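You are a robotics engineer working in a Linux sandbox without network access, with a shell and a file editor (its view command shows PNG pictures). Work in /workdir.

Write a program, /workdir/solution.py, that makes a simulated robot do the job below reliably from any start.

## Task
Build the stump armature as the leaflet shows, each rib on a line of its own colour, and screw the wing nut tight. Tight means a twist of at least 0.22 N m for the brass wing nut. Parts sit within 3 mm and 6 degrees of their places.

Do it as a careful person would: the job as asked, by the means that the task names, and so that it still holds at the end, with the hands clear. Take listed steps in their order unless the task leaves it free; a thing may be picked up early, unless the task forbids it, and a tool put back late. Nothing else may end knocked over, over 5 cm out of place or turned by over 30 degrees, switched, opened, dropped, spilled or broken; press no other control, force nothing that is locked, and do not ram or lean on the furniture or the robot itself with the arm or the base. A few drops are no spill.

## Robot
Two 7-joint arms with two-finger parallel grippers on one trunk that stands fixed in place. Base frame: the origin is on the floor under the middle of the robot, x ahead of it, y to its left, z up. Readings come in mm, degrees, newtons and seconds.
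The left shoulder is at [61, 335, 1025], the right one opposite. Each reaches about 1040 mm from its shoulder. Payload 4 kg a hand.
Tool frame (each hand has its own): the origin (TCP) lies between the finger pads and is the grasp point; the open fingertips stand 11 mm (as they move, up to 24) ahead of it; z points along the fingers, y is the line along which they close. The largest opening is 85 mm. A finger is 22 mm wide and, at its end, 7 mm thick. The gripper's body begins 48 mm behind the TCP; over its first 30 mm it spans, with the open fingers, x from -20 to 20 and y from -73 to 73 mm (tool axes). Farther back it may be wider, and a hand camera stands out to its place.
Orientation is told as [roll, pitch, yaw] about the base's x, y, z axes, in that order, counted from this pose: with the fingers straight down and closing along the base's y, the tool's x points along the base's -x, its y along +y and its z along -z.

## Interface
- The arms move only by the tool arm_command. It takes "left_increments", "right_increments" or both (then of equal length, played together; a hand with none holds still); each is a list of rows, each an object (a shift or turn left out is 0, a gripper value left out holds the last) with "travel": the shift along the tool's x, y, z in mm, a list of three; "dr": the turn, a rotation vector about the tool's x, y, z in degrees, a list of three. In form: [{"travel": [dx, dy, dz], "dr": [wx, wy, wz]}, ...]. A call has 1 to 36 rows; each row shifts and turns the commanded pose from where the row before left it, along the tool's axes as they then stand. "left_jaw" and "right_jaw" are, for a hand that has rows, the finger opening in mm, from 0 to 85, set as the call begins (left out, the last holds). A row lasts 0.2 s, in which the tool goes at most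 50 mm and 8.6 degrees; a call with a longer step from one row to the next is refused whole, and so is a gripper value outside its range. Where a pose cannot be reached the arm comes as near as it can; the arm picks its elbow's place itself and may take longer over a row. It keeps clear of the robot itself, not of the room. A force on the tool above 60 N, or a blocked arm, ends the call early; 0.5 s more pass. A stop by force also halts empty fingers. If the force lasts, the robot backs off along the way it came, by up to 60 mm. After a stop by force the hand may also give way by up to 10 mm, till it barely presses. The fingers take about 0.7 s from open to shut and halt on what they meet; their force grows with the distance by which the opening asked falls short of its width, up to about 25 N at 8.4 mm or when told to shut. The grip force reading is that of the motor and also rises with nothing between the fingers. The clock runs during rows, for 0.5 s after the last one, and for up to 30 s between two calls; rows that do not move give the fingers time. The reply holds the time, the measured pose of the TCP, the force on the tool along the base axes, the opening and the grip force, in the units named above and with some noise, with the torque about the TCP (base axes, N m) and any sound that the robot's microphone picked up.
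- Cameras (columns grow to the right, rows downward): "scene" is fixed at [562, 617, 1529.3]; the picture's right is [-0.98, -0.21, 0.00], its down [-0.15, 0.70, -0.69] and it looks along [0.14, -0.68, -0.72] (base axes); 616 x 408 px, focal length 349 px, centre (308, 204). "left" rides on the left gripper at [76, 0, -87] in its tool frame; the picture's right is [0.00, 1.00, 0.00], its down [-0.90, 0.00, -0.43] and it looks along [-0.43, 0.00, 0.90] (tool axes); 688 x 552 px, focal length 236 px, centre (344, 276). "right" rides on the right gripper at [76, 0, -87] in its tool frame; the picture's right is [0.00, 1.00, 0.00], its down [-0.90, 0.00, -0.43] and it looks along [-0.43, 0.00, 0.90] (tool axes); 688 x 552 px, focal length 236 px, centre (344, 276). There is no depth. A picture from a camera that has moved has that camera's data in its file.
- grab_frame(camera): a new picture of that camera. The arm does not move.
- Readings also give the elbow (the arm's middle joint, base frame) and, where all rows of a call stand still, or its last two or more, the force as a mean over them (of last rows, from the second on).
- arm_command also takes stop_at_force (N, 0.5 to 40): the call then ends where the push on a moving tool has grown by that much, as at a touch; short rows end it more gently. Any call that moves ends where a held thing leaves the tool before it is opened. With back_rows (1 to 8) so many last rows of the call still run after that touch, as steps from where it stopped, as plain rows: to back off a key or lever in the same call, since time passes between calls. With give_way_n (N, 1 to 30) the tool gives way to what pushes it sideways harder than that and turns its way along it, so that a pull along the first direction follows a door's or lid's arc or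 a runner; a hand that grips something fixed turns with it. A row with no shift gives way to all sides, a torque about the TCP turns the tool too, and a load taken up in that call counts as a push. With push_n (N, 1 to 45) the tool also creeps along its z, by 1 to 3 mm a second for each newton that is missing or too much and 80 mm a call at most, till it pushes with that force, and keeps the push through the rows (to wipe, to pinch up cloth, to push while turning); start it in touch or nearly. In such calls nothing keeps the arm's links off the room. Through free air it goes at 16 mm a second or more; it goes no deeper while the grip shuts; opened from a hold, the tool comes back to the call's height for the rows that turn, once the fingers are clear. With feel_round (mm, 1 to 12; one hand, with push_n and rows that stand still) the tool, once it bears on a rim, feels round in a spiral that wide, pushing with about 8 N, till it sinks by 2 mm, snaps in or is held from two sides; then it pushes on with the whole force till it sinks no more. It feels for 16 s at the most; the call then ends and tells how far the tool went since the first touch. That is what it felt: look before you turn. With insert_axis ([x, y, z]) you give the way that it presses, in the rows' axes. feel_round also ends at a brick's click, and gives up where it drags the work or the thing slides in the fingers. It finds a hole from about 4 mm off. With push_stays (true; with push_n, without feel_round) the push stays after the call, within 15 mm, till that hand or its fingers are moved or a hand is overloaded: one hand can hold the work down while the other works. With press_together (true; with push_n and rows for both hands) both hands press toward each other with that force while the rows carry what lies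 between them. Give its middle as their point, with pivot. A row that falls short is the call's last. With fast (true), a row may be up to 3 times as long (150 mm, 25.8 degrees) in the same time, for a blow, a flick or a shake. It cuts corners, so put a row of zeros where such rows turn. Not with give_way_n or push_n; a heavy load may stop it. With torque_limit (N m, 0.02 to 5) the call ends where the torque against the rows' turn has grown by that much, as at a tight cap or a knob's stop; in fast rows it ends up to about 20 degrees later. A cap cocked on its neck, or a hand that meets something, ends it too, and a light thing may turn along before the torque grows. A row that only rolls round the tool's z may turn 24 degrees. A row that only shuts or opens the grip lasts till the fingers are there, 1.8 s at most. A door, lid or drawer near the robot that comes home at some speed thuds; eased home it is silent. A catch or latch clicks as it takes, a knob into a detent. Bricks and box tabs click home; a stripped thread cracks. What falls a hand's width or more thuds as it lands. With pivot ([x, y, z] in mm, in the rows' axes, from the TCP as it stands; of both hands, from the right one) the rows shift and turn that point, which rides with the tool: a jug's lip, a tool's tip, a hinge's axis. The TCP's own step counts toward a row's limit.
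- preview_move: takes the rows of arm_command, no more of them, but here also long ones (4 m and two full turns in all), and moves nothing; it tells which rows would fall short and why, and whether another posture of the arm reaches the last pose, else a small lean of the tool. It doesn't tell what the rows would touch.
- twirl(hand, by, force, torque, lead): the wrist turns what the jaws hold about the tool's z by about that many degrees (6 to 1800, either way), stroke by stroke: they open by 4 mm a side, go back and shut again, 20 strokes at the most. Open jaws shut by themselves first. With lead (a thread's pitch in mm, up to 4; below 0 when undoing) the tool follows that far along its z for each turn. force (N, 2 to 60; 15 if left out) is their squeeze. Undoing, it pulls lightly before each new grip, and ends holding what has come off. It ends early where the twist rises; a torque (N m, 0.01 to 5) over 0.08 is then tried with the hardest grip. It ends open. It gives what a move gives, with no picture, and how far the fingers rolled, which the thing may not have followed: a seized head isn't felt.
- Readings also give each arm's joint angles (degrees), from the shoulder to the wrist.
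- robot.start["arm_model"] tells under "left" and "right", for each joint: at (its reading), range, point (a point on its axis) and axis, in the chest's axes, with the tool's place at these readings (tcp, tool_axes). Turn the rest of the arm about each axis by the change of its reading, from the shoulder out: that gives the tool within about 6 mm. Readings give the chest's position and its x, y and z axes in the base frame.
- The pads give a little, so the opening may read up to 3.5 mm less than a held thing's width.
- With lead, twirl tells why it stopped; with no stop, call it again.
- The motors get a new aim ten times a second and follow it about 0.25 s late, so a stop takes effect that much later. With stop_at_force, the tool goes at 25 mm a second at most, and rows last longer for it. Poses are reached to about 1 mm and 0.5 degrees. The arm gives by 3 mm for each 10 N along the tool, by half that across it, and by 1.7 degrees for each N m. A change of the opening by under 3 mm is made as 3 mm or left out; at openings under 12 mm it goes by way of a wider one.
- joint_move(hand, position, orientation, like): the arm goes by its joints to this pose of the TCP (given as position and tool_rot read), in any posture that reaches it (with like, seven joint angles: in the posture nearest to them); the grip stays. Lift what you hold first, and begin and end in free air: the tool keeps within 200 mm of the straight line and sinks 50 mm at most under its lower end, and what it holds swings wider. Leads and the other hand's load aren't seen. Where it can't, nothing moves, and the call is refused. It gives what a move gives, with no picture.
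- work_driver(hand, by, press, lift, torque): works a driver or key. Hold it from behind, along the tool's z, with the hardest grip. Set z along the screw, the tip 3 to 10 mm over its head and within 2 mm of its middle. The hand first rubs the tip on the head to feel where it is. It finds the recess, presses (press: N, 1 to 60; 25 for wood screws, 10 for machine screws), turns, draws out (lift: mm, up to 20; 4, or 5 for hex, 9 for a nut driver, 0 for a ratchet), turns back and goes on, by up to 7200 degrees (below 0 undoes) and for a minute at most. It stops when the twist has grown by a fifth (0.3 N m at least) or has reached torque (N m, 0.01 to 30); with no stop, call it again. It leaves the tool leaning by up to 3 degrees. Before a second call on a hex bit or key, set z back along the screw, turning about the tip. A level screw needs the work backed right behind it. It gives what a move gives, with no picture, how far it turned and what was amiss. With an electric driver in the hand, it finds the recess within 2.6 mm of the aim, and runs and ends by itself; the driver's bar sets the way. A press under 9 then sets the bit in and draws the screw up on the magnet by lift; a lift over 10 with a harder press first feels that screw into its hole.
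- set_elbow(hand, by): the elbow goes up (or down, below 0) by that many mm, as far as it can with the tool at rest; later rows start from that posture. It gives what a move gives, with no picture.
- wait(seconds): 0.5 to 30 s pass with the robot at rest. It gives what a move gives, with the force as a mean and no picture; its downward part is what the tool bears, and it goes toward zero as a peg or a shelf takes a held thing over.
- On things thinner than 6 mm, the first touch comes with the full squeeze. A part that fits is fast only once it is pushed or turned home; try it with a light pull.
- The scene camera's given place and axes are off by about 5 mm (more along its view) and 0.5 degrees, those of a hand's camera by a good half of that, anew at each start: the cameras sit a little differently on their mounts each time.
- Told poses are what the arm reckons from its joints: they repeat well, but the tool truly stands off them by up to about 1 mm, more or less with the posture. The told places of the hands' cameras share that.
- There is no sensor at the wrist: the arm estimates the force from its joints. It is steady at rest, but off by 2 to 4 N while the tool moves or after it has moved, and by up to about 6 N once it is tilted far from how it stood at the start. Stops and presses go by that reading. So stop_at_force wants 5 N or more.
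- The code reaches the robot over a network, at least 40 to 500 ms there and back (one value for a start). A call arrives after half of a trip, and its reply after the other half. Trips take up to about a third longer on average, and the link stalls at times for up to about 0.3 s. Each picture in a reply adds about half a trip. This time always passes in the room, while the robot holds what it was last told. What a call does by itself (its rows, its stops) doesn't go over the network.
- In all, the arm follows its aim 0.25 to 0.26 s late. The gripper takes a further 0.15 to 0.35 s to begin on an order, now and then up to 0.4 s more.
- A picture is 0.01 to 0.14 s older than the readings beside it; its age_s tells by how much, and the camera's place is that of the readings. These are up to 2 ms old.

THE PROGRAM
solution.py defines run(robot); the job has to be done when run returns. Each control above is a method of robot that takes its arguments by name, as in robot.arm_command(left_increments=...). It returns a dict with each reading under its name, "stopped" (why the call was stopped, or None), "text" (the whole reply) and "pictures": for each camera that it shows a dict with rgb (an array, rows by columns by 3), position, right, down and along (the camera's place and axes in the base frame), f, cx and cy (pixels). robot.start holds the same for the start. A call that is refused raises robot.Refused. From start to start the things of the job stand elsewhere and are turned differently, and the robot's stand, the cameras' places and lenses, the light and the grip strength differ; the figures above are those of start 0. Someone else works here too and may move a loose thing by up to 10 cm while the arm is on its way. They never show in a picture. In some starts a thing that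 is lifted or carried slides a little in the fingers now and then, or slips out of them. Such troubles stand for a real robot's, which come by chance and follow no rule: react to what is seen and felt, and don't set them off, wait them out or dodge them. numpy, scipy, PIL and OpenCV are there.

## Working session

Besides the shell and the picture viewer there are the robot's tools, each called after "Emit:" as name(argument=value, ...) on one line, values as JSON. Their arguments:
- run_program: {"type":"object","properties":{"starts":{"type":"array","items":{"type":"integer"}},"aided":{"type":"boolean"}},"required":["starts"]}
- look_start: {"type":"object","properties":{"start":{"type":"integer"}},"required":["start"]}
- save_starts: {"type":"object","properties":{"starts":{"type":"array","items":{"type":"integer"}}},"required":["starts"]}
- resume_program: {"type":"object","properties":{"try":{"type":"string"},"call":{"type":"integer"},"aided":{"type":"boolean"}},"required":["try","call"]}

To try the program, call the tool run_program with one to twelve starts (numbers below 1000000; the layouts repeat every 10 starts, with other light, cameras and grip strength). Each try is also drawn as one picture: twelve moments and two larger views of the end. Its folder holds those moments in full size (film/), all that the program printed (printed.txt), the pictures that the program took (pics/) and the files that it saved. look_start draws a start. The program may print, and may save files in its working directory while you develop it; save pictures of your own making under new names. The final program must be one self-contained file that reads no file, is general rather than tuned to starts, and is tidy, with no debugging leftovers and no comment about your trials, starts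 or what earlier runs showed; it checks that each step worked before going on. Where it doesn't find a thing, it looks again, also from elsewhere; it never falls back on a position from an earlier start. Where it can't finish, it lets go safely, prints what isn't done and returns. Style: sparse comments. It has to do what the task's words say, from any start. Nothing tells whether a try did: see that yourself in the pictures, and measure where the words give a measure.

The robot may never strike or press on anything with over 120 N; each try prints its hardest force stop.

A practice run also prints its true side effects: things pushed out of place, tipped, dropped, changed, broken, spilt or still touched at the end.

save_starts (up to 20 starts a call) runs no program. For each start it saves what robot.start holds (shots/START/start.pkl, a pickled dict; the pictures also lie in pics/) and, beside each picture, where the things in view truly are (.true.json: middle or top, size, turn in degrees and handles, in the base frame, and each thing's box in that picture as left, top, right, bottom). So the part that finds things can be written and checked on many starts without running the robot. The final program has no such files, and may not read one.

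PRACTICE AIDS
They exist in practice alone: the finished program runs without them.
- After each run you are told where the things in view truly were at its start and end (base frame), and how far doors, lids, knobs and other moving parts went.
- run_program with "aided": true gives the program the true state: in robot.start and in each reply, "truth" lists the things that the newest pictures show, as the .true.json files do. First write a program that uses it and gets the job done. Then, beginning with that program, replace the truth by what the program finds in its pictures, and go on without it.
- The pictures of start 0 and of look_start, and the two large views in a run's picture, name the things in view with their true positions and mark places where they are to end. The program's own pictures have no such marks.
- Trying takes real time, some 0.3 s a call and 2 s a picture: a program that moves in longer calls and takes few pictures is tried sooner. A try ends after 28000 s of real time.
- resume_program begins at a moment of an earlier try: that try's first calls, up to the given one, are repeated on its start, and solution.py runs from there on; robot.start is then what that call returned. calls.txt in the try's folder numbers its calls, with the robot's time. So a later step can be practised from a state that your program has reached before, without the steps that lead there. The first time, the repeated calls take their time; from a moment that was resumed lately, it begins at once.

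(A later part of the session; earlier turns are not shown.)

```bash
cd /workdir; cat src/c_view.py src/d_shape.py
```

```text
# ---------------------------------------------------------------- pictures

def lookup(image, uv, outside=0.0):
    flat = np.asarray(uv, np.float32).reshape(-1, 2)
    n = len(flat)
    grid = np.pad(flat, ((0, -n % 512 or 512), (0, 0))).reshape(-1, 512, 2)
    found = cv2.remap(image, grid, None, cv2.INTER_LINEAR, borderValue=(outside,) * 3)
    return found.reshape(-1, *image.shape[2:])[:n].reshape(np.shape(uv)[:-1] + image.shape[2:])


def camera_pose(pic):
    return np.array(pic['position'], float), np.array([pic[k] for k in ('right', 'down', 'along')], float).T


class View:
    """A picture of a hand camera; colours are taken relative to the table's."""

    def __init__(self, pic, arm):
        self.p, self.R, self.width = arm.p, arm.R, arm.width
        self.f, self.mid = pic['f'], np.array([pic['cx'], pic['cy']]) - 0.5
        self.told = camera_pose(pic)
        self.remount(arm.mount)
        rgb = cv2.GaussianBlur(np.asarray(pic['rgb'], np.float32), (0, 0), 0.7)
        self.free = self.past_hand(rgb.shape[:2])
        if arm.wood is None:
            uv = self.project(np.mgrid[540:820:8, -500:400:8, TABLE:TABLE + 1].reshape(3, -1).T)
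            arm.wood = np.median(lookup(rgb, uv)[lookup(self.free, uv) > 0.9], axis=0)
        rgb = rgb / arm.wood
        self.rgb = rgb / np.percentile(rgb[::4, ::4, 1][self.free[::4, ::4] > 0], 70).astype(np.float32)
        r, g, b = np.log(cv2.GaussianBlur(self.rgb, (0, 0), 0.6) + 0.06).transpose(2, 0, 1)
        self.warm, self.cool, self.light = r - g, b - g, g

    @cached_property
    def steep(self):
        """How much of an edge lies at or next to each pixel, for eight ways across it."""
        level = cv2.blur(self.rgb.mean(2), (7, 7)) + 0.4
        gx, gy = (cv2.Sobel(self.rgb, cv2.CV_32F, *d, scale=1 / 8) for d in ((1, 0), (0, 1)))
        xx, xy, yy = ((a * b).sum(2) for a, b in ((gx, gx), (gx, gy), (gy, gy)))
        strength = np.sqrt(xx + yy) / level
        strength = np.clip((strength - 0.02) / 0.06, 0, 1) ** 0.7 * np.minimum(1, strength / cv2.dilate(strength + 1e-6, np.ones((5, 5)))) ** 2
        angle = np.arctan2(2 * xy, xx - yy)
        return np.array([cv2.dilate(strength * np.maximum(0, np.cos(angle - k * np.pi / 4)), np.ones((2, 2)))
                         for k in range(8)])

    @cached_property
    def tints(self):
        warm, cool = self.warm, self.cool
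        dim = cv2.morphologyEx(self.light, cv2.MORPH_CLOSE, np.ones((61, 61))) - self.light
        brass = (-cool - 0.25 - np.maximum(warm - 0.05, 0)) / 0.1
        signs = {'red': (warm - 0.3) / 0.15,
                 'blue': np.minimum(cool - 0.3, -warm * 1.5 - 0.1) / 0.15,
                 'green': np.minimum(-warm - 0.25, 0.5 - cool) / 0.15,
                 'grey': np.minimum((dim - 0.3) / 0.3, (0.25 - abs(warm)) / 0.1),
                 'brown': np.minimum(np.minimum(warm - 0.06, 0.5 - warm) / 0.06, 1.5 - brass),
                 'brass': brass,
                 'pale': np.minimum(0.2 - abs(warm), 0.25 - abs(cool)) / 0.08}
        return {name: np.clip(sign, 0, 1) for name, sign in signs.items()}

    def past(self, things):
        """The same view with what lies behind these things blanked out."""
        view = copy(self)
        view.free = self.free.copy()
        for thing in things:
            uv = np.clip(self.project(thing.cloud), -2000, 2000)
            cv2.fillConvexPoly(view.free, cv2.convexHull(np.round(uv).astype(np.int32)), 0)
        view.free = cv2.erode(view.free, np.ones((3, 3)))
        return view

    def remount(self, mount):
        self.C = self.told[0] + self.R @ mount[:3]
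        self.M = spin(self.R @ mount[3:]) @ self.told[1]

    def project(self, P):
        q = (np.asarray(P, float) - self.C) @ self.M
        return self.mid + self.f * q[..., :2] / np.maximum(q[..., 2:], 1e-3)

    def ray(self, uv):
        q = (np.asarray(uv, float) - self.mid) / self.f
        return np.concatenate([q, np.ones_like(q[..., :1])], -1) @ self.M.T

    def hit(self, uv, z):
        d = self.ray(uv)
        return self.C + d * (z - self.C[2]) / np.minimum(d[..., 2:], -1e-3)

    def past_hand(self, shape):
        free = np.ones(shape, np.float32)
        free[int(self.mid[1] + 0.8 * self.f):] = free[:2] = free[:, :2] = free[:, -2:] = 0
        tip, y = tip_reach(self.width), self.width / 2
        parts = [[(38, 0, -75), (38, 45, -75), (18, 0, -48), (18, 30, -48), (-30, 0, -48), (-30, 45, -75)],
                 [(x, y + dy, tip + dz) for x in (-12, 12) for dy, dz in ((-1, 1), (9, 1), (-1, -40), (17, -40))],
                 [(x, v, z) for x in (-20, 20) for v, z in ((y, tip - 42), (y + 26, tip - 46), (8, -80), (70, -80))]]
        for side in (1, -1):
            for part in parts:
                uv = self.project(self.p + np.array(part) * [1, side, 1] @ self.R.T)
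                cv2.fillConvexPoly(free, cv2.convexHull(np.round(uv).astype(np.int32)), 0)
        return free

    def sees(self, P):
        return lookup(self.free, self.project(P)) > 0.9


# ---------------------------------------------------------------- shapes and their fit to pictures

def ring(radius, sides=36, start=0.0):
    return np.array([radius * way(start + a)[:2] for a in np.arange(sides) * 360 / sides])


def prism(outline, low, high, origin=(0, 0, 0), axes=np.eye(3), hole=False):
    return np.array(outline, float), low, high, np.array(origin, float), np.array(axes, float), hole


class Shape:
    """A union of prisms (outlines run counterclockwise; a prism of no height is paint)."""

    def __init__(self, *prisms, pitch=2.5):
        rows = []
        for outline, low, high, origin, axes, hole in prisms:
            corners = np.pad(outline, ((0, 0), (0, 1)))
            sides = np.roll(corners, -1, 0) - corners
            normals = np.array([unit(np.cross(s, UP)) for s in sides]) * (-1 if hole else 1)
            local = []
            for i, (corner, side, normal) in enumerate(zip(corners, sides, normals)):
                for z, face in ((high, UP), (low, -UP))[:1 + (high > low)]:
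                    for k in self.spread(norm(side), pitch):
                        local.append([corner + k * side + z * UP, unit(side), face, normal if high > low else face, 0])
                if high > low and not hole:
                    for k in self.spread(high - low, pitch):
                        local.append([corner + (low + k * (high - low)) * UP, UP, normal, normals[i - 1],
                                      normal @ normals[i - 1] > 0.9])
            rows += [np.concatenate([origin + axes @ r[0], *(axes @ v for v in r[1:4]), r[4:]]) for r in local]
        self.points, self.tangents, self.n1, self.n2, smooth = np.split(np.array(rows), [3, 6, 9, 12], 1)
        self.smooth = smooth[:, 0] > 0
        self.middle = (self.points.min(0) + self.points.max(0)) / 2
        self.corner = np.floor(self.points.min(0)) - 2
        cells = self.corner + np.moveaxis(np.indices((self.points.max(0) + 4 - self.corner).astype(int)), 0, -1)
        solid = np.zeros(cells.shape[:3], bool)
        for outline, low, high, origin, axes, hole in prisms:
            q = (cells - origin) @ axes
            stencil = cv2.fillPoly(np.zeros((1200, 1200), np.uint8), [np.round(outline * 4 + 600).astype(np.int32)], 1)
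            i = np.clip(np.round(q[..., :2] * 4 + 600).astype(int), 0, 1199)
            within = (stencil[i[..., 1], i[..., 0]] > 0) & (q[..., 2] >= low) & (q[..., 2] <= high) & (high > low)
            solid = solid & ~within if hole else solid | within
        self.solid = ndimage.binary_erosion(solid)
        self.body = np.random.default_rng(0).permutation(cells[self.solid])[:200]

    @staticmethod
    def spread(length, pitch):
        n = max(1, round(length / pitch))
        return (np.arange(n) + 0.5) / n

    def covers(self, P, eye):
        """Whether the shape lies between the points and the eye, all in its own frame."""
        d = (eye - P) / np.linalg.norm(eye - P, axis=1, keepdims=True)
        i = np.round(P[:, None] + d[:, None] * np.geomspace(1.5, 130, 36)[:, None] - self.corner).astype(int)
        return self.solid[tuple(np.moveaxis(np.clip(i, 0, np.array(self.solid.shape) - 1), -1, 0))].any(1)

    def edges(self, view, p, R, masked=True):
        eye = (view.C - p) @ R
        a, b = (np.sum((eye - self.points) * n, 1) > 0 for n in (self.n1, self.n2))
        shown = np.flatnonzero(np.where(self.smooth, a ^ b, a | b))
        if masked:
            shown = shown[view.sees(p + self.points[shown] @ R.T)]
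        shown = shown[~self.covers(self.points[shown], eye)]
        return self.points[shown], self.tangents[shown]


def across(view, P, T):
    """Where edge points lie in the picture, and the way across each edge there."""
    uv = view.project(P)
    t = view.project(P + 0.5 * T) - uv
    return uv, t[:, ::-1] * [1, -1] / (np.linalg.norm(t, axis=1, keepdims=True) + 1e-9)


def matches(view, P, T, reach):
    """The best edge within reach (pixels) of each point: its place, its normal and the trust in it."""
    uv, n = across(view, P, T)
    s = np.arange(-reach - 1, reach + 1.1, 0.5)
    line = uv[:, None] + n[:, None] * s[:, None]
    profile = sum(lookup(view.rgb, line + k * n[:, None, ::-1] * [1, -1]) for k in (-1, 0, 1)) / 3
    steep = np.linalg.norm(profile[:, 2:] - profile[:, :-2], axis=2) / (profile.mean((1, 2))[:, None] + 0.4)
    a, b, c, s = steep[:, :-2], steep[:, 1:-1], steep[:, 2:], s[2:-2]
    worth = np.minimum(b, 0.1 + 0.3 * b) * ((b >= a) & (b > c)) * np.exp(-0.7 * (s / reach) ** 2)
    k = worth.argmax(1)
    a, b, c, worth = (v[np.arange(len(k)), k] for v in (a, b, c, worth))
    offset = s[k] + 0.25 * (a - c) / np.minimum(a - 2 * b + c, -1e-6) * (worth > 0)
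    return uv + n * offset[:, None], n, np.clip((b - 0.02) / 0.04, 0, 1) * (worth > 0)


def pad_edges():
    inner, outer, corner, heel, face, tip = 44.05, 49.1, 7.7, -26.35, 42.7, 11.15
    ends = np.array([[(11, inner, heel), (11, inner, corner)], [(11, outer, 0), (11, outer, corner)],
                     [(11, inner, corner), (11, outer, corner)], [(11, inner, heel), (11, outer, heel)],
                     [(-11, face, -17), (-11, face, corner)], [(-11, face, tip), (11, face, tip)]])
    ends = np.concatenate([ends, ends * [1, -1, 1]])
    return np.array([(a + k * (b - a), unit(b - a)) for a, b in ends for k in np.linspace(0.2, 0.8, 8)]).swapaxes(0, 1)


def fit(shape, views, p, R, slack, reaches=(5, 3, 2, 2), frame=np.eye(3), arm=None, pads=False):
    """Move a pose onto the edges in the views; slack bounds its shifts and turns along the frame's axes.

    With an arm, the mount of its camera is found as well. Returns the pose and the share of edges met.
    """
    slack = np.concatenate([slack, [6, 6, 10, 0.6, 0.6, 0.6] if arm else np.zeros(6)])
    axes = np.flatnonzero(slack)
    x = np.concatenate([np.zeros(6), arm.mount if arm else np.zeros(6)])

    def pose(x):
        for view in views if arm else ():
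            view.remount(x[6:])
        return p + frame @ x[:3], spin(frame @ x[3:6]) @ R

    def misses(x):
        q, Q = pose(x)
        return np.concatenate([np.sum((v.project(P if fixed else q + P @ Q.T) - uv) * n, 1)
                               for v, fixed, P, uv, n, _ in found])

    for reach in reaches:
        q, Q = pose(x)
        seen = [(v, *shape.edges(v, q, Q)) for v in views]
        found = [(v, False, P, *matches(v, q + P @ Q.T, T @ Q.T, reach)) for v, P, T in seen if len(P) > 4]
        if not found:
            return p, R, 0.0
        for v in views if pads else ():
            P, T = pad_edges() @ v.R.T
            found.append((v, True, v.p + P, *matches(v, v.p + P, T, reach)))
        trust = np.concatenate([f[-1] for f in found])
        e = misses(x)
        J = np.array([(misses(x + 0.05 * np.eye(12)[i]) - e) / 0.05 for i in axes]).T.reshape(len(e), -1)
        step, prior = np.zeros(len(axes)), 16 / slack[axes] ** 2
        for scale in (0.6 * reach, 0.4 * reach, 0.25 * reach, 0.25 * reach):
            w = trust / (1 + ((e + J @ step) / scale) ** 2)
            step = -np.linalg.solve(J.T @ (J * w[:, None]) + np.diag(prior), J.T @ (w * e) + prior * x[axes])
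        x[axes] += step
    if arm:
        arm.mount = x[6:]
    return *pose(x), float(np.mean(trust * (abs(misses(x)) < 1.2)))


def scan(view, shape, poses, area, tints, keep=6):
    """The likeliest places in an area (x0, x1, y0, y1) for a shape in any of the poses (height, axes).

    Each of the tints is a map of a colour, with the points of the shape that bear that colour.
    """
    size = np.array(view.free.shape[::-1]) - 1
    tints = [(tint * view.free, P[::len(P) // 24 + 1]) for tint, P in tints]

    def pixels(places, P):
        uv = view.project(places[:, None] + P)
        return tuple(np.clip(np.round(uv), 0, size).astype(int).transpose(2, 0, 1)[::-1])

    hits = []
    xs, ys = (np.linspace(a, b, int(np.ceil((b - a) / 70)) + 1) for a, b in (area[:2], area[2:]))
    for (x0, x1), (y0, y1), (z, R) in product(zip(xs, xs[1:]), zip(ys, ys[1:]), poses):
        middle = np.array([(x0 + x1) / 2, (y0 + y1) / 2, z])
        depth = (middle + R @ shape.middle - view.C) @ view.M[:, 2]
        v, u = pixels(grid((x0, x1), (y0, y1), [z]), tints[0][1] @ R.T)
        if depth < 60 or tints[0][0][v.min():v.max(), u.min():u.max()].sum() < 10:
            continue
        cell = 2.0 * max(depth, 100) / view.f
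        places = grid(np.arange(x0, x1, cell), np.arange(y0, y1, cell), [z])
        colour = np.ones(len(places))
        for tint, P in tints:
            where = pixels(places, P @ R.T)
            colour *= tint[where].sum(1) / np.maximum(view.free[where].sum(1), 0.5 * len(P))
        places, colour = places[colour > 0.25], colour[colour > 0.25]
        if not len(places):
            continue
        P, T = shape.edges(view, places.mean(0), R, masked=False)
        some = np.random.default_rng(0).permutation(len(P))[:90]
        n = across(view, places.mean(0) + P[some] @ R.T, T[some] @ R.T)[1]
        where = pixels(places, P[some] @ R.T)
        steep = view.steep[(np.round(np.arctan2(n[:, 1], n[:, 0]) * 8 / np.pi).astype(int) % 8, *where)]
        score = colour * (steep * view.free[where]).sum(1) / np.maximum(view.free[where].sum(1), 0.7 * len(some))
        for _ in range(2):
            k = score.argmax()
            hits.append((score[k], places[k], R))
            score = score * (np.linalg.norm(places - places[k], axis=1) > 14)
    best = []
    for score, p, R in sorted(hits, key=lambda hit: -hit[0]):
        if len(best) < keep and all(norm(p + R @ shape.middle - q - Q @ shape.middle) > 14 for _, q, Q in best):
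            best.append((score, p, R))
    return best


def slotted(radius):
    mouth = np.sqrt(radius ** 2 - 49)
    side = [(34, 4.9), (mouth - 3.5, 4.9), (mouth, 7)]
    gap = np.degrees(np.arcsin(7 / radius))
    tooth = [(x, -y) for x, y in side[::-1]] + side + [radius * way(a)[:2] for a in np.linspace(gap, 60 - gap, 9)[1:-1]]
    outline = np.concatenate([np.array(tooth) @ rot('z', a)[:2, :2].T for a in range(0, 360, 60)])
    return Shape(prism(outline, 0, 8.5), prism(ring(13.5), 8.5, 24), prism(ring(7.2, 6, 30), 0, 24, hole=True))


def box(x0, x1, y0, y1):
    return [(x0, y0), (x1, y0), (x1, y1), (x0, y1)]


def rib(outer, *extras):
    """The origin is the foot of the inner edge; x runs outward."""
    notch = [(0, 11.7), (2.3, 9.7), (10, 9.7), (10, -0.7), (2.3, -0.7), (0, -2.7)]
    outline = [(0, 0), *outer, (45, 104), (48, 122), (11, 122), (11, 131), (0, 131)]
    outline += [(u, h + level) for level in (108, 64, 20) for u, h in notch]
    paint = [prism(box(-8, 8, low, high), 4.5, 4.5, (30, 0, 0), rot('z', a) @ ON_EDGE)
             for a in (0, 180) for low, high in ((30, 100), (110, 122))]
    return Shape(prism(outline, -4.5, 4.5, axes=ON_EDGE), prism(box(22, 38, -4.5, 4.5), 122, 122), *paint, *extras)


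ON_EDGE = rot('x', 90)
PIN_FOOT, PIN_AXES = np.array([58, 0, 61.3]), rot('y', 40)
RED = rib([(78, 0), (78, 10), (60, 22), (50, 38), (45, 58)])
BLUE = rib([(56, 0), (55.5, 8), (45, 22), (45, 30), (66, 54.6), (50, 68), (45, 76)],
           prism(ring(2.5, 16), 0, 19.6, PIN_FOOT, PIN_AXES))
WING = [(8.5, 1), (21, 9), (21.5, 17), (17, 22.5), (12, 20), (7, 10)]
NUT = Shape(prism(ring(9.1, 24), 0, 1), prism(ring(7.2, 24), 1, 10), prism(ring(4, 16), 0, 10, hole=True),
            *(prism(WING, -1.8, 1.8, axes=rot('z', a) @ ON_EDGE) for a in (0, 180)), pitch=1.5)
LINES = Shape(*(prism(box(58.2, 104.85, -6.35, 6.35), 0, 0, axes=rot('z', a)) for a in range(0, 360, 60)))
ROD = Shape(prism(ring(6.9, 6, 30), 0, 145), prism(ring(3, 16), 145, 164))
LARGE, SMALL = slotted(56), slotted(46)
SPACER = Shape(prism(ring(12), 0, 20), prism(ring(7.65, 24), 0, 20, hole=True))
CAP = Shape(prism(ring(42.9, 48), 0, 12.5), prism(ring(13.4), 12.5, 28.5), prism(ring(3.9, 12), 0, 28.5, hole=True))
STUB = Shape(prism(ring(9.4, 24), 0, 45))
FLAT = np.array([15, 15, 0, 0, 0, 15.0])
```

```bash
cd /workdir; cat src/e_find.py src/z_dev.py
```

```text
# ---------------------------------------------------------------- finding things

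class Kind:
    """A sort of part.

    marks: the points that bear its tint; halo: points beside it that must not; period: the turn after which
    it looks the same; span: its width in the grip; floor: the height on it that the fingers stay above.
    """

    def __init__(self, name, shape, tint, span, period=None, floor=0.0, marks=None, halo=None, sure=1.15):
        self.name, self.shape, self.tint, self.span, self.period, self.floor = name, shape, tint, span, period, floor
        self.marks, self.halo, self.sure = shape.body if marks is None else marks, halo, sure


class Thing:
    def __init__(self, kind, p, R):
        self.kind, self.p, self.R = kind, p, R

    @property
    def yaw(self):
        return azimuth(self.R[:, 0])

    @property
    def middle(self):
        return self.p + self.R @ self.kind.shape.middle

    @property
    def cloud(self):
        return self.p + np.concatenate([self.kind.shape.points[::3], self.kind.shape.body]) @ self.R.T

    def on(self, carrier):
        """This thing, given in the frame of something that carries it, in the robot's frame."""
        return Thing(self.kind, carrier.p + carrier.R @ self.p, carrier.R @ self.R)

    def within(self, carrier):
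        return Thing(self.kind, carrier.R.T @ (self.p - carrier.p), carrier.R.T @ self.R)


class Group:
    """Things that make one body, to be fitted like a shape; those not shown only hide the others."""

    def __init__(self, things, shown=None):
        self.things, self.shown = things, [things[i] for i in shown] if shown else things

    def edges(self, view, p, R):
        eye, points, tangents = (view.C - p) @ R, [], []
        for thing in self.shown:
            P, T = thing.kind.shape.edges(view, p + R @ thing.p, R @ thing.R)
            points.append(thing.p + P @ thing.R.T)
            tangents.append(T @ thing.R.T)
        P, T = np.concatenate(points), np.concatenate(tangents)
        for thing in self.things:
            shown = ~thing.kind.shape.covers((P - thing.p) @ thing.R, (eye - thing.p) @ thing.R)
            P, T = P[shown], T[shown]
        return P, T


def around(p, reach):
    return p[0] - reach, p[0] + reach, p[1] - reach, p[1] + reach


def refine(view, kind, p, R, slack, frame=np.eye(3), reaches=(4, 3, 2, 2)):
    """The best fit near a pose, begun from several turns of the thing about its own axis."""
    turns = {60: range(-30, 30, 10), 180: (-20, -10, 0, 10, 20), 360: (-4, 0, 4)}.get(kind.period, [0])
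    axis = kind.shape.middle * [1, 1, 0]
    fits = [fit(kind.shape, [view], p + R @ (axis - rot('z', a) @ axis), R @ rot('z', a), slack, reaches, frame)
            for a in turns]
    return max(fits, key=lambda f: f[2])


def spot(view, kind, area, z, yaws=None):
    """The things of a kind that stand in an area, the surest first."""
    poses = [(z, rot('z', a)) for a in yaws or range(0, kind.period or 1, 10)]
    tints = [(view.tints[kind.tint], kind.marks)]
    if kind.halo is not None:
        tints.append((1 - view.tints[kind.tint], kind.halo))
    found = []
    for score, p, R in scan(view, kind.shape, poses, area, tints):
        if score > 0.15:
            p, R, met = refine(view, kind, p, R, [15, 15, 0, 0, 0, 15 if kind.period else 0])
            log('spot', kind.name, p, azimuth(R[:, 0]), score, met)  #DEV
            if score + met > kind.sure:
                found.append((score + met, Thing(kind, p, R)))
    return [thing for _, thing in sorted(found, key=lambda f: -f[0])]


def spot_rack(view, area):
    """The ribs in their rack, where all are turned alike."""
    def row(yaw):
        return [(kind, *hit) for kind in RIBS
                for hit in scan(view, kind.shape, [(RACK, rot('z', yaw))], area, [(view.tints[kind.tint], BAND)], 3)]

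    rows = sorted(map(row, range(0, 360, 10)), key=lambda hits: -sum(hit[1] for hit in hits))[:3]
    rows = [[(kind, score, *fit(kind.shape, [view], p, R, FLAT)) for kind, score, p, R in hits] for hits in rows]
    best = max(rows, key=lambda hits: sum(hit[1] + hit[4] for hit in hits))
    log('rack', *[(np.round(h[2]).tolist(), round(h[1] + h[4], 2)) for h in best])  #DEV
    return [Thing(kind, p, R) for kind, score, p, R, met in best if score + met > 0.9]


def spot_base(view):
    marks = [np.array([r * way(a) for a in range(first, 360, 120) for r in (66, 76, 86, 96)]) for first in (0, 60)]
    tints = [(view.tints[name], P) for name, P in zip(('red', 'blue'), marks)]
    for _, p, R in scan(view, LINES, [(DECK, rot('z', a)) for a in range(0, 120, 5)], (560, 840, -280, 70), tints, 1):
        p, R, met = fit(LINES, [view], p, R, [30, 30, 8, 0, 0, 30], (6, 4, 3, 2))
        if met > 0.6:
            return p, R


BAND = grid(range(25, 36, 2), [0], range(113, 122, 3))
SPACERS = Kind('spacer', SPACER, 'grey', 24)
LARGE_DISC = Kind('large disc', LARGE, 'pale', 25, 60, floor=8.5)
SMALL_DISC = Kind('small disc', SMALL, 'pale', 25, 60, floor=8.5)
CROWN = Kind('cap', CAP, 'green', 27, floor=14)
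RED_RIB = Kind('red rib', RED, 'red', 9, 360, marks=BAND)
BLUE_RIB = Kind('blue rib', BLUE, 'blue', 9, 360, marks=BAND)
RIBS = RED_RIB, BLUE_RIB
WING_NUT = Kind('wing nut', NUT, 'brass', 17.5, 180, sure=0.9)
STUBS = Kind('stub', STUB, 'brown', 18.5, halo=np.pad(ring(19, 12), ((0, 0), (0, 1))))
BASE, POST = Kind('base', LINES, None, 0), Kind('rod', ROD, None, 0)
BOARD = np.array([r * way(a) for r in (70, 90, 108) for a in range(0, 360, 4)])


import pickle,time as _time
from PIL import Image as _Image
_LOG=open('log.txt','w');_V=[];_IM=[];_T=[0]
def log(*a):
    print('%.0f'%_T[0],*[np.round(x,1).tolist() if isinstance(x,np.ndarray) else round(float(x),2) if isinstance(x,(float,np.floating)) else x for x in a],file=_LOG,flush=True)
def trace(s,what,p,R,opt=None):
    e=unspin(s.R@R.T);_T[0]=s.reply['t']
    log('  ',s.side[0],what,np.round(p,1),'err',s.p-p,e,'F',s.force,'w',s.width,s.joints.round().astype(int).tolist(),opt or '',(s.stopped or '')[:110], s.reply.get('sound','') or '')
def keep(v,arm):
    v.n=len(_V);_V.append((arm.side,v.p,v.R,v.width,arm.mount.copy(),arm.wood,_T[0]))
def show(v,items,text,centre=None,size=None):
    sh,p,R=items[0];c=p+R@sh.middle if centre is None else centre
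    half=min(250,max(25,.5*v.f*(size or 1.27*norm(sh.points.max(0)-sh.points.min(0)))/max(60,(c-v.C)@v.M[:,2])))
    sc=240/(2*half);x0,y0=np.round(v.project(c)-half)
    M=np.array([[sc,0,-x0*sc+(sc-1)/2],[0,sc,-y0*sc+(sc-1)/2]])
    im=cv2.warpAffine((np.clip(np.clip(v.rgb,0,9)**.7/1.35,0,1)*255).astype(np.uint8),M,(240,240),flags=cv2.INTER_CUBIC)
    for sh,p,R in items:
        P,_=sh.edges(v,p,R)
        for q in np.round(v.project(p+P@R.T)@M[:,:2].T+M[:,2]).astype(int):
            if 0<=q[0]<240 and 0<=q[1]<240: im[q[1],q[0]]=(0,255,0)
    cv2.putText(im,'%d %s'%(v.n,text),(2,12),0,.42,(255,0,0),1);_IM.append(im)
def dump():
    pickle.dump(_V,open('views.pkl','wb'))
    for j in range(0,len(_IM),32):
        ims=_IM[j:j+32];W=np.zeros((240*((len(ims)+7)//8),240*8,3),np.uint8)
        for k,i in enumerate(ims): W[240*(k//8):240*(k//8+1),240*(k%8):240*(k%8+1)]=i
        _Image.fromarray(W).save('fits%d.jpg'%(j//32),quality=88)
def truth(robot,name,rep=None):
    return [t for t in (rep or robot.start).get('truth',[]) if name in t['name']]
_ST={};RESUME=None
def _pk(t): return (t.kind.name,t.p,t.R)
def _up(t): return Thing(next(k for k in globals().values() if isinstance(k,Kind) and k.name==t[0]),t[1],t[2])
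def skip(job,n):
    if RESUME and n<RESUME['n']: return True
    _ST[n]=dict(n=n,t=_T[0],arms={a.side:(a.mount,a.wood,a.aim,a.aim_R) for a in (job.left,job.right)},base=_pk(job.base),rack=job.rack,loose=[_pk(t) for t in job.loose],built=[_pk(t) for t in job.built],busy=job.busy.side)
    pickle.dump(_ST,open('states.pkl','wb'));log('STEP',n)
def resume(job):
    if not RESUME: return False
    for a in (job.left,job.right): a.mount,a.wood=RESUME['arms'][a.side][:2]
    job.base,job.rack,job.loose,job.built,job.busy=_up(RESUME['base']),RESUME['rack'],[_up(t) for t in RESUME['loose']],[_up(t) for t in RESUME['built']],getattr(job,RESUME['busy'])
    return True
```

```bash
cd /workdir; cat src/j_job.py
```

```text
# ---------------------------------------------------------------- what is where

class Bench:
    """The two arms, and what they have seen: the base, the parts built on it and those that lie loose."""

    LOOKOUTS = {'left': [(620, 220, 10), (780, 240, 35), (620, 40, 25)],
                'right': [(560, -340, 10), (680, -410, 20), (620, -150, 25)]}
    AREAS = {'left': (505, 1000, -20, 470), 'right': (505, 900, -620, -200)}
    KINDS = {'left': (SPACERS, LARGE_DISC, SMALL_DISC, CROWN), 'right': (WING_NUT, STUBS, *RIBS)}

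    def __init__(self, robot):
        self.robot = robot
        self.left, self.right = Arm(robot, 'left'), Arm(robot, 'right')
        self.base, self.rack, self.loose = None, np.empty((0, 3)), []
        self.built = [Thing(kind, np.zeros(3), np.eye(3)) for kind in (BASE, POST)]

    def park(self, arm):
        p, R = np.array([500.0, 380 * arm.sign, 1060]), tool(0, 10)
        if arm.aim[2] < 1040:
            arm.go(arm.eased(at(arm.aim, 1060), arm.aim_R))
        if self.base and norm(at(arm.aim - self.base.p, 0)) < 250:
            arm.go((arm.aim + p) / 2)
        arm.jump(p, R)

    def lookouts(self, arm):
        for x, y, tilt in self.LOOKOUTS[arm.side]:
            arm.travel(np.array([x, y, 1000.0]), tool(0, tilt), jaw=85)
            yield arm.look()

    def learn_base(self, arm):
        """Find the base and, from several sides of it, how the camera sits on the hand."""
        for view in self.lookouts(arm):
            if seen := spot_base(view):
                break
        else:
            raise Failed('the base was not found')
        (p, R), views, az = seen, [view], arm.facing(seen[0])
        for turn, tilt, back in ((-40 * arm.sign, 35, 70), (0, 25, 110), (40 * arm.sign, 45, 60)):
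            arm.travel(at(p, 990) - back * way(az + turn), tool(az + turn, tilt))
            views.append(arm.look())
        p, R, _ = fit(LINES, views, at(p, DECK), R, [30, 30, 0, 0, 0, 30], (8, 5, 3, 2), arm=arm)
        p, R, met = fit(LINES, views, p, R, [30, 30, 2, 0, 0, 30], (8, 6, 4, 3, 2, 2), arm=arm, pads=True)
        if met < 0.6:
            raise Failed('the base was not seen clearly')
        self.base = Thing(BASE, p, R)
        log('base', p, self.base.yaw, met, arm.mount)  #DEV
        self.note(arm, view, self.KINDS[arm.side])

    def sight(self, arm, view):
        """Measure anew where the base stands; False if the view doesn't show it."""
        view, body = view.past([arm.held.on(arm)] if arm.held else []), Group(self.built)
        p, R, met = fit(body, [view], at(self.base.p, DECK), self.base.R, [12, 12, 1.5, 0, 0, 10], (6, 4, 3, 2, 2))
        if met < 0.5 and (seen := spot_base(view)):
            R = rot('z', self.base.yaw + wrap(azimuth(seen[1][:, 0]) - self.base.yaw, 120))
            p, R, met = fit(body, [view], at(seen[0], DECK), R, [12, 12, 1.5, 0, 0, 10], (6, 4, 3, 2, 2))
        log('sight', p, p - self.base.p, wrap(azimuth(R[:, 0]) - self.base.yaw), met)  #DEV
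        show(view, [(body, p, R)], 'sight %.2f' % met, centre=p + 70 * UP, size=260)  #DEV
        if met >= 0.5:
            self.base = Thing(BASE, p, R)
        return met >= 0.5

    def overlook(self, arm):
        """Look at the armature from above."""
        az = arm.facing(self.base.p)
        tilt = 55 if arm is self.left else 25
        for turn, back, z in ((0, 57, 985), (-25 * arm.sign, 130, 1030), (25 * arm.sign, 100, 1030)):
            arm.travel(at(self.base.p, z + 90 * bool(arm.held)) - back * way(az + turn), tool(az + turn, tilt), z,
                       jaw=None if arm.held else 70)
            view = arm.look()
            if self.sight(arm, view):
                return view
        raise Failed('the base was lost from sight')

    def note(self, arm, view, kinds):
        """Bring the list of loose things of these kinds up to date with a view."""
        area = self.AREAS[arm.side]
        seen = [thing for kind in kinds if kind not in RIBS for thing in spot(view, kind, area, TABLE)]
        if set(kinds) & set(RIBS) and (ribs := spot_rack(view, area)):
            seen += ribs
            slot = grid(range(-14, 96, 9), range(-24, 25, 8), [20])
            self.rack = np.concatenate([self.rack] + [rib.p + slot @ rib.R.T for rib in ribs])
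        self.loose = seen + [old for old in self.loose if all(norm(old.middle - new.middle) > 15 for new in seen)
                             and not (old.kind in kinds and view.sees(old.cloud).all())]

    def find(self, arm, kind):
        views = self.lookouts(arm)
        while not (things := [t for t in self.loose if t.kind is kind]):
            if not (view := next(views, None)):
                raise Failed(f'no {kind.name} was found')
            self.note(arm, view, [kind])
        return things

    def obstacles(self, near, but=None):
        things = [t for t in self.loose if t is not but] + [t.on(self.base) for t in self.built[1:]]
        cloud = np.concatenate([t.cloud for t in things] + [self.base.p + BOARD, self.rack])
        return cloud[np.linalg.norm(cloud - near, axis=1) < 260]

    def cost(self, arm, p, R, opening, obstacles):
        """How awkward a pose of the hand is, for the arm and for the things round it."""
        gap = clearance(p, R, opening, obstacles)
        return arm.strain(p, R) + max(0, 12 - gap) ** 2 / 16 + 100 * (gap < 1)


# ---------------------------------------------------------------- taking and carrying

class Handler(Bench):
    def choose(self, arm, kind, grasps):
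        """The easiest of the grasps of any loose thing of a kind, as its cost, the thing and the hand's pose."""
        choices = []
        for thing in self.find(arm, kind):
            obstacles = self.obstacles(thing.p, thing)
            for p, R in grasps(thing):
                off = abs(wrap(azimuth(R[:, 0]) - arm.facing(p)))
                cost = self.cost(arm, p, R, kind.span + 13, obstacles) + off / 60 + norm(p - self.base.p) / 15
                choices.append((cost, thing, p, R))
        return min(choices, key=lambda c: c[0])

    def fetch(self, arm, kind, grasps):
        """Look closely at a thing of a kind, and take it."""
        cost, thing, p, R = self.choose(arm, kind, grasps)
        log('fetch', kind.name, thing.p, azimuth(R[:, 0]), cost)  #DEV
        look = p + 38 * UP - 22 * R[:, 2]
        hover = arm.eased(at(look, 915 if arm is self.left else 975), R)
        arm.travel(*hover, 975, jaw=50)
        if norm(at(p - self.base.p, 0)) > 190:
            arm.jump(*hover)
        arm.go((look, R))
        view = arm.look()
        self.loose.remove(thing)
        seen = spot(view, kind, around(thing.p, 10), thing.p[2], [thing.yaw] if kind in RIBS else None)
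        if not seen:
            self.loose = [t for t in self.loose if t.kind is not kind]
            raise Again(f'the {kind.name} has been moved')
        thing = seen[0]
        show(view, [(kind.shape, thing.p, thing.R)], 'pre')  #DEV
        self.take(arm, thing, *min(grasps(thing), key=lambda g: norm(unspin(g[1] @ R.T))))

    def take(self, arm, thing, p, R):
        kind, opening = thing.kind, thing.kind.span + 13
        arm.go(*[(at(p, arm.aim[2]), R)] * (norm(at(p - arm.aim, 0)) > 24), (p + 30 * UP, R), jaw=opening)
        blocked = not arm.go(p, stop_at_force=8)
        if not blocked:
            arm.grip(0)
        if blocked or abs(arm.width - kind.span) > 4:
            arm.grip(opening)
            arm.go(arm.aim + 60 * UP)
            raise Again(f'the {kind.name} was not gripped')
        arm.held = Thing(kind, arm.R.T @ (thing.p - arm.p) * [1, 0, 1] + R.T @ (thing.p - p) * [0, 1, 0], R.T @ thing.R)

    def in_hand(self, arm, view):
        """See how the held thing sits in the fingers now; returns how far it has slid."""
        kind, was = arm.held.kind, arm.held.on(arm)
        slack = [8, 2, 8, 2, 10, 2]
        fits = []
        for drop in (0, 6, 12, 18):
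            p, R, met = fit(kind.shape, [view], was.p - drop * UP, was.R, slack, (6, 4, 3, 2, 2), arm.R)
            tint = lookup(view.tints[kind.tint], view.project(p + kind.marks @ R.T)).mean()
            fits.append((met + 0.5 * tint + 0.05 * (drop == 0), met, p, R))
        _, met, p, R = max(fits, key=lambda f: f[0])
        now = Thing(kind, p, R)
        log('held', kind.name, was.R.T @ (p - was.p), was.R.T @ unspin(R @ was.R.T), met, [round(f[0], 2) for f in fits])  #DEV
        show(view, [(kind.shape, p, R)], 'held %.2f' % met, centre=arm.p, size=110)  #DEV
        slid = norm(now.middle - was.middle)
        if kind not in RIBS or slid > 4:
            arm.held = now.within(arm)
        return slid

    def circle(self, arm, p, R, radial):
        """Carry round the armature, at the height of the pose, to that pose; radial: the hand turns along."""
        centre, stops = at(self.base.p, p[2]), [arm.aim + 25 * UP, arm.eased(at(arm.aim, p[2]), arm.aim_R)]
        first, last = (arm.bearing(azimuth(q - centre), centre) for q in (arm.aim, p))
        ribs = [t.on(self.base).yaw for t in self.built if t.kind in RIBS]
        for a in np.linspace(first, last, int(abs(last - first) / 8) + 2)[:-1]:
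            passing = min([abs(wrap(a - yaw)) for yaw in ribs] + [90])
            radius = max(norm(p - centre), np.interp(passing, [16, 45], [138, 100]) if radial else 140)
            stops.append(arm.eased(centre + radius * way(a), rot('z', (a - last) * radial) @ R))
        arm.go(*stops, arm.eased(p, R), turn=8.4)


# ---------------------------------------------------------------- the steps

class Job(Handler):
    LEAN = 55

    def hub_grasps(self, thing):
        for az in np.arange(30, 390, 60) + thing.yaw if thing.kind.period else np.arange(0, 360, 10):
            if abs(wrap(az - self.left.facing(thing.p))) < 95:
                yield thing.p + (thing.kind.floor + 24) * UP - 12 * way(az), tool(az, self.LEAN)

    def over_rod(self, arm, R):
        """Bring the held thing low to the side of the base, then up and over the tip of the rod."""
        def place(z):
            held = Thing(arm.held.kind, np.zeros(3), R @ arm.held.R)
            yaw = held.yaw + (wrap(self.base.yaw - held.yaw, 60) if held.kind.period == 60 else 0)
            upright = spin(np.cross(held.R[:, 2], UP) * 57.3) @ rot('z', yaw - held.yaw) @ held.R
            return arm.holding(Thing(held.kind, at(self.base.p, z), upright))

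        p, Q = place(TIP + 20)
        aside, low = p + [0, 150 * arm.sign, 0], arm.aim[2] + 55
        arm.go(at(arm.aim, low), (at(aside, low), Q), aside)
        view = arm.look()
        self.in_hand(arm, view)
        if not self.sight(arm, view):
            self.overlook(arm)
        arm.go(place(TIP + 20))
        self.in_hand(arm, arm.look())
        arm.settle(*place(TIP + 5))

    def confirm(self, arm, part, slack):
        """Where a part that was just built in is seen to be, in the frame of the base; None if it isn't there."""
        self.built.append(part)
        view, due = self.overlook(arm), part.on(self.base)
        body = Group([t.within(part) for t in self.built], shown=[len(self.built) - 1])
        p, R, met = fit(body, [view], due.p, due.R, slack, (5, 3, 2, 2), due.R)
        self.built.pop()
        log('placed', part.kind.name, due.R.T @ (p - due.p), due.R.T @ unspin(R @ due.R.T), met)  #DEV
        show(view, [(body, p, R)], 'placed %.2f' % met, centre=due.middle, size=120)  #DEV
        return Thing(part.kind, p, R).within(self.base) if met > 0.45 else None

    def stack(self, kind, level):
        arm, az = self.left, self.left.facing(self.base.p)
        self.fetch(arm, kind, self.hub_grasps)
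        self.over_rod(arm, tool(az, self.LEAN))
        for _ in range(4):
            arm.probe(arm.aim - (arm.held.on(arm).p[2] - DECK - level + 8) * UP, 12, 16)
            short = arm.held.on(arm).p[2] - DECK - level
            log('seat', short, arm.held.on(arm).p - self.base.p)  #DEV
            if short < 2.5:
                break
            arm.feel(-UP, 12, 5)
        else:
            raise Failed(f'the {kind.name} did not go down the rod')
        arm.grip(kind.span + 20)
        arm.go(arm.aim + 6 * UP, arm.aim + 14 * UP - 45 * way(azimuth(arm.R[:, 0])))
        part = Thing(kind, level * UP, np.eye(3))
        seen = self.confirm(arm, part, [2, 2, 0, 0, 0, 10 * bool(kind.period)])
        if not seen:
            raise Failed(f'the {kind.name} is not on the rod')
        self.built.append(Thing(kind, part.p, seen.R))

    def rib_grasps(self, rib):
        yield rib.p + rib.R @ [38, 0, 111], tool(rib.yaw, 12)

    def slide_in(self, kind, line):
        arm = self.right
        discs = [t.yaw for t in self.built if t.kind.period == 60]
        line += np.mean(wrap(np.array(discs), 60))

        def rib(r, z, lead=0.0):
            return arm.holding(Thing(kind, r * way(line) + z * UP, rot('z', line) @ rot('y', lead)).on(self.base))

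        self.fetch(arm, kind, self.rib_grasps)
        self.circle(arm, *rib(62, 46), radial=True)
        self.in_hand(arm, arm.look())
        arm.go(rib(60, 14))
        if not arm.probe(rib(60, -7)[0], 6):
            raise Failed('the rib did not meet the base')
        height = arm.held.on(arm).p[2] - self.base.p[2]
        log('deck', height)  #DEV
        arm.settle(*rib(56, height + 0.8, 0.4))
        arm.probe(rib(21, height + 0.8, 0.4)[0], 7, 16)
        log('in', arm.held.on(arm).within(self.base).p @ rot('z', line))  #DEV
        arm.grip(22)
        arm.go(arm.aim + 50 * UP)
        seen = self.confirm(arm, Thing(kind, 24 * way(line), rot('z', line)), [8, 3, 0, 1, 3, 3])
        if not seen:
            raise Failed('the rib is not in its slots')
        self.built.append(seen)

    def nut_grasps(self, nut):
        for az in (nut.yaw, nut.yaw + 180):
            yield nut.p + 26.3 * UP, tool(az, 0)

    def screw_on(self):
        arm = self.right
        self.fetch(arm, WING_NUT, self.nut_grasps)
        az = arm.facing(self.base.p)
        self.over_rod(arm, tool(az, 0))
        arm.probe(arm.aim - 16 * UP, 5)
        log('nut down', arm.held.on(arm).p - self.base.p)  #DEV
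        show(arm.look(), [(NUT, arm.held.on(arm).p, arm.held.on(arm).R)], 'nut')  #DEV

        def roll(by, still=0):
            return [(arm.aim, arm.aim_R @ rot('z', a)) for a in [0] * still + list(np.linspace(0, by, 9)[1:])]

        arm.play(roll(-90), push_n=4)
        for stroke in range(30):
            tight = not arm.play(roll(180, 5 * (stroke > 0)), 0, push_n=4, torque_limit=0.3)
            log('stroke', stroke, arm.p, arm.reply['right_torque'], arm.width)  #DEV
            if stroke % 4 == 0 or tight: show(arm.look(), [(ROD, self.base.p, self.base.R)], 'turn', centre=arm.p, size=80)  #DEV
            if tight:
                break
            arm.held = None
            arm.play(roll(-180, 5), 52)
        arm.grip(45)
        arm.go(arm.aim + 30 * UP)
        seen = self.confirm(arm, Thing(WING_NUT, 152.5 * UP, rot('z', azimuth(arm.R[:, 0]) - self.base.yaw)), [2, 2, 6, 0, 0, 30])
        if seen:
            self.built.append(seen)

    def push_on(self, rib):
        arm = self.right
        seat = Thing(STUBS, PIN_FOOT, PIN_AXES).on(rib.on(self.base))
        axis, obstacles = seat.R[:, 2], self.obstacles(seat.p)

        def grasps(tilt, stub, turns=range(0, 360, 15)):
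            for turn in turns:
                R = stub.R @ tool(turn, tilt)
                yield stub.p + 32 * stub.R[:, 2] - 10 * R[:, 2], R

        def best(tilt):
            cost, p, R = min(((self.cost(arm, p, R, 30, obstacles) + arm.strain(p + 30 * axis, R), p, R)
                              for p, R in grasps(tilt, seat)), key=lambda c: c[0])
            return cost + self.choose(arm, STUBS, lambda stub: grasps(tilt, stub))[0], tilt, R

        cost, tilt, R = min(map(best, range(0, 61, 10)), key=lambda c: c[0])
        log('stub plan', cost, tilt, azimuth(R[:, 0]), R[:, 2])  #DEV
        self.fetch(arm, STUBS, lambda stub: grasps(tilt, stub))

        def stub(out):
            turned = R @ arm.held.R
            return arm.holding(Thing(STUBS, seat.p + out * axis, spin(np.cross(turned[:, 2], axis) * 57.3) @ turned))

        self.circle(arm, *stub(48), radial=False)
        self.in_hand(arm, arm.look())
        arm.settle(*stub(25))
        arm.probe(stub(-8)[0], 18, 30)
        log('stub in', arm.held.on(arm).within(seat).p)  #DEV
        if (arm.held.on(arm).p - seat.p) @ axis > 2:
            arm.feel(-axis, 20, 4)
            log('stub in', arm.held.on(arm).within(seat).p)  #DEV
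        arm.grip(32)
        arm.go(arm.aim - 40 * arm.aim_R[:, 2])
        seen = self.confirm(arm, seat.within(self.base), [3, 3, 10, 3, 3, 0])
        if seen:
            self.built.append(seen)

    def steps(self):
        for level, disc in ((0, LARGE_DISC), (44, SMALL_DISC), (88, SMALL_DISC)):
            yield self.left, self.stack, SPACERS, level
            yield self.left, self.stack, disc, level + 20
        side = self.right.bearing(-70, self.base.p)
        for kind, first in zip(RIBS, (0, 60)):
            for line in sorted(range(first, 360, 120),
                               key=lambda a: -abs(self.right.bearing(self.base.yaw + a, self.base.p) - side)):
                yield self.right, self.slide_in, kind, line
        yield self.left, self.stack, CROWN, 124
        yield self.right, self.screw_on
        for rib in [t for t in self.built if t.kind is BLUE_RIB]:
            yield self.right, self.push_on, rib

    def attempt(self, step, *args):
        for _ in range(5):
            try:
                return step(*args)
            except Again as trouble:
                log('AGAIN', trouble)  #DEV
                print('Again:', trouble)
        raise Failed('a step kept failing')

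    def build(self):
        if not resume(self):  #DEV
          for arm in (self.left, self.right):
            self.park(arm)
          self.learn_base(self.right)
          self.park(self.right)
          self.learn_base(self.left)
          self.busy = self.left
        for n, (arm, step, *args) in enumerate(self.steps()):
            if skip(self, n): continue  #DEV
            if arm is not self.busy:
                self.park(self.busy)
                self.busy = arm
                self.overlook(arm)
            self.attempt(step, *args)
        self.park(self.busy)


def run(robot):
    try:
        Job(robot).build()
    except Failed as trouble:
        print('Not done:', trouble)
    finally:  #DEV
        dump()  #DEV
```

```bash
cd /workdir; ls runs; ls runs/011_start0 | head -30; head -5 runs/011_start0/calls.txt | cut -c1-300; wc -l runs/011_start0/calls.txt; grep -n -A45 'STEP 13' runs/011_start0/log.txt | cut -c1-260
```

```text
002_start7
003_start7
004_start7
005_start7
006_start10
006_start11
006_start12
006_start13
006_start14
006_start15
006_start16
006_start18
007_start0
007_start3
008_start0
008_start3
009_start0
009_start1
009_start3
009_start6
009_start8
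010_start1
011_start0
011_start3
011_start4
calls.txt
film
film.png
fits0.jpg
fits1.jpg
fits2.jpg
log.txt
pics
printed.txt
solution.py
states.pkl
views.pkl
1 7.7 s joint_move
2 15.7 s joint_move
3 17.2 s arm_command
4 17.6 s grab_frame
5 22.0 s arm_command
360 runs/011_start0/calls.txt
358:576 STEP 13
359-580    l play [625.6, -78.7, 1060.0] err [0.6, 0.1, -2.1] [0.1, 0.0, 0.1] F [-0.8, 0.1, -0.2] w 70.0 [33, 26, -4, 97, 27, 3, -26]   
360-583    l play [563.1, 150.7, 1059.1] err [-0.4, 0.8, 1.0] [0.1, -0.0, 0.1] F [-0.1, -0.2, -1.9] w 70.0 [-51, 22, -72, 121, 42, 0, -15]   
361-588    l jump [500.0, 380.0, 1060.0] err [0.2, 0.3, 0.4] [0.3, -0.2, -0.0] F [0.2, -0.6, -0.8] w 70.0 [-8, 11, 0, 92, -1, 67, 8]   
362-591    r play [618.2, -131.8, 985.0] err [0.6, -1.0, 0.3] [0.0, -0.1, -0.0] F [-0.6, -0.8, 1.0] w 70.4 [14, 26, -8, 91, 6, 39, -4]   
363-591 sight [673.3, -112.4, 764.3] [1.4, 0.3, 1.0] 0.16 0.81
364-591 fetch wing nut [547.8, -369.8, 740.0] -17.06 19.3
365-596    r play [547.8, -369.8, 975.0] err [0.4, 1.6, -0.3] [0.1, -0.0, 0.1] F [1.3, -1.0, 0.9] w 50.4 [-3, 28, 3, 83, -2, 69, -11]   
366-598    r play [547.8, -369.8, 826.3] err [-0.7, -1.1, -0.2] [0.1, 0.1, 0.1] F [0.8, -2.3, 0.8] w 50.4 [-3, 38, 3, 95, -3, 46, -10]   
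367-598 spot wing nut [547.8, -369.6, 740.0] 162.6 0.36 0.85
368-600    r play [547.8, -369.6, 796.3] err [-0.6, 0.4, 0.4] [0.1, -0.0, -0.1] F [1.1, -1.7, 0.9] w 30.4 [-3, 41, 3, 97, -3, 42, -10]   
369-603    r play [547.8, -369.6, 766.3] err [-0.5, -0.8, 1.0] [0.0, -0.0, -0.0] F [2.2, -1.2, 0.0] w 30.4 [-3, 44, 3, 98, -3, 38, -10] {'stop_at_force': 8}  
370-604    r play [547.8, -369.6, 766.3] err [-0.5, -0.8, 0.8] [0.0, -0.0, -0.0] F [2.1, -1.2, 0.0] w 18.0 [-3, 45, 3, 98, -3, 38, -10]   
371-608    r play [673.1, -262.5, 976.1] err [-0.2, -0.1, -0.1] [-0.3, 0.1, -0.1] F [-0.1, -4.0, -1.2] w 18.0 [4, 47, -6, 49, 4, 85, 11]   
372-608 held wing nut [-1.4, -0.1, 2.7] [0.0, 2.1, 0.4] 0.84 [np.float32(1.37), np.float32(1.12), np.float32(0.88), np.float32(0.88)]
373-608 sight [673.8, -112.4, 763.8] [0.5, 0.0, -0.5] -0.2 0.81
374-611    r play [673.1, -112.7, 973.5] err [-0.0, -0.1, -0.8] [-0.1, 0.1, 0.3] F [0.8, -2.6, 0.7] w 17.6 [18, 56, -5, 30, 4, 96, -1]   
375-611 held wing nut [-0.8, 0.2, 1.5] [-0.2, 0.3, 1.6] 0.59 [np.float32(1.09), np.float32(0.94), np.float32(0.9), np.float32(0.74)]
376-613    r play [672.4, -112.6, 957.0] err [0.6, -0.4, -0.1] [0.0, -0.1, -0.1] F [1.7, -1.5, 1.1] w 17.6 [18, 56, -5, 33, 4, 93, -1]   
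377-614    r play [672.4, -112.6, 957.0] err [0.5, -0.3, -0.2] [0.0, -0.1, -0.1] F [1.7, -1.3, 1.1] w 17.6 [18, 56, -5, 33, 4, 93, -1]   
378-616    r play [672.7, -112.8, 940.9] err [0.2, -0.6, 11.2] [0.0, -0.0, -0.1] F [2.3, -1.6, 0.8] w 16.8 [18, 56, -5, 34, 4, 92, -1] {'stop_at_force': 5} stopped in row 5 (right hand): the force on the tool changed by as much as was asked; the commanded pose
379-616 nut down [0.5, -0.7, 165.3]
380-620    r play [672.9, -113.4, 952.1] err [0.4, -0.2, -1.9] [-0.4, -0.3, -2.0] F [2.9, -2.4, 3.4] w 28.0 [15, 57, -18, 34, 16, 93, 82] {'push_n': 4}  
381-626    r play [673.3, -113.6, 950.2] err [1.0, 0.0, -1.0] [0.6, -0.1, 2.4] F [6.5, -3.7, 3.8] w 16.8 [22, 56, 11, 35, -9, 92, -86] {'push_n': 4, 'torque_limit': 0.3}  
382-626 stroke 0 [674.3, -113.6, 949.2] [0.09, -0.01, 0.05] 16.8
383-633    r play [674.3, -113.6, 949.2] err [-2.0, 1.2, -2.9] [-0.2, 0.3, -0.3] F [1.8, -0.2, 0.2] w 52.0 [12, 58, -30, 34, 25, 93, 81]   
384-644    r play [674.3, -113.6, 949.2] err [-0.2, 0.2, -2.9] [0.0, -0.3, -0.2] F [5.3, -2.6, 2.2] w 16.8 [20, 55, 1, 36, -1, 90, -89] {'push_n': 4, 'torque_limit': 0.3}  
385-644 stroke 1 [674.1, -113.4, 946.3] [0.4, 0.13, -0.05] 16.8
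386-649    r play [674.1, -113.4, 946.3] err [-1.5, 0.2, -2.4] [-0.3, 0.8, -0.1] F [1.8, -1.2, 0.3] w 52.0 [10, 60, -38, 34, 32, 94, 79]   
387-660    r play [674.1, -113.4, 946.3] err [0.0, 0.0, -3.6] [-0.1, -0.0, 0.0] F [3.7, -3.5, 3.6] w 16.8 [18, 56, -6, 37, 5, 89, -91] {'push_n': 4, 'torque_limit': 0.3}  
388-660 stroke 2 [674.1, -113.4, 942.7] [0.53, -0.1, -0.06] 16.8
389-666    r play [674.1, -113.4, 942.7] err [-1.4, 0.2, -3.3] [0.0, 0.9, -0.0] F [0.9, -1.7, 2.0] w 51.6 [10, 60, -38, 35, 32, 93, 79]   
390-674    r play [674.1, -113.4, 942.7] err [1.3, 1.0, 0.5] [3.4, 1.8, 158.3] F [0.7, -1.5, -0.3] w 19.6 [10, 58, -34, 36, 28, 91, 58] {'push_n': 4, 'torque_limit': 0.3} stopped in row 7 (right hand): the torque grew by the amount asked; the commanded pose is
391-674 stroke 3 [675.4, -112.4, 943.2] [0.09, -0.06, 0.02] 19.6
392-676    r play [675.4, -112.4, 943.2] err [0.1, 0.0, -0.1] [0.4, 0.6, -0.0] F [1.2, -1.9, 1.2] w 44.8 [10, 59, -34, 35, 28, 92, 58]   
393-677    r play [675.4, -112.4, 973.2] err [0.6, -0.6, -0.4] [0.5, 0.6, -0.0] F [1.0, -1.2, -0.1] w 44.8 [12, 59, -34, 30, 28, 97, 60]   
394-681    r play [620.1, -131.5, 985.0] err [-0.0, -0.2, 1.0] [0.3, 0.2, -0.1] F [1.1, -1.3, 1.9] w 70.0 [5, 27, -21, 90, 16, 40, -13]   
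395-681 sight [674.6, -111.5, 764.1] [0.8, 0.8, 0.3] -0.19 0.43
396-685    r play [581.2, -203.7, 1030.0] err [-0.4, 1.0, 0.4] [-0.2, -0.3, 0.4] F [-0.2, -1.6, 2.5] w 70.0 [-24, 24, -41, 91, 3, 49, 32]   
397-685 sight [673.8, -111.6, 764.3] [0.0, 0.8, 0.5] 2.67 0.57
398-685 placed wing nut [0.2, -0.4, 1.6] [0.0, 0.0, -2.0] 0.53
399-685 STEP 14
400-685 stub plan 13.39 20 72.78 [0.2, -0.3, -0.9]
401-685 fetch stub [601.7, -272.2, 740.0] -30.0 12.82
402-691    r play [592.3, -266.7, 975.0] err [-0.2, -0.4, -0.2] [-0.0, 0.4, -0.2] F [1.7, -0.9, 0.1] w 50.0 [11, 25, -5, 92, 21, 51, -57]   
403-692    r play [592.3, -266.7, 840.1] err [0.6, 0.0, -1.1] [-0.1, 0.0, 0.1] F [1.1, -1.0, 1.3] w 50.0 [15, 36, 0, 102, 28, 30, -68]   
```

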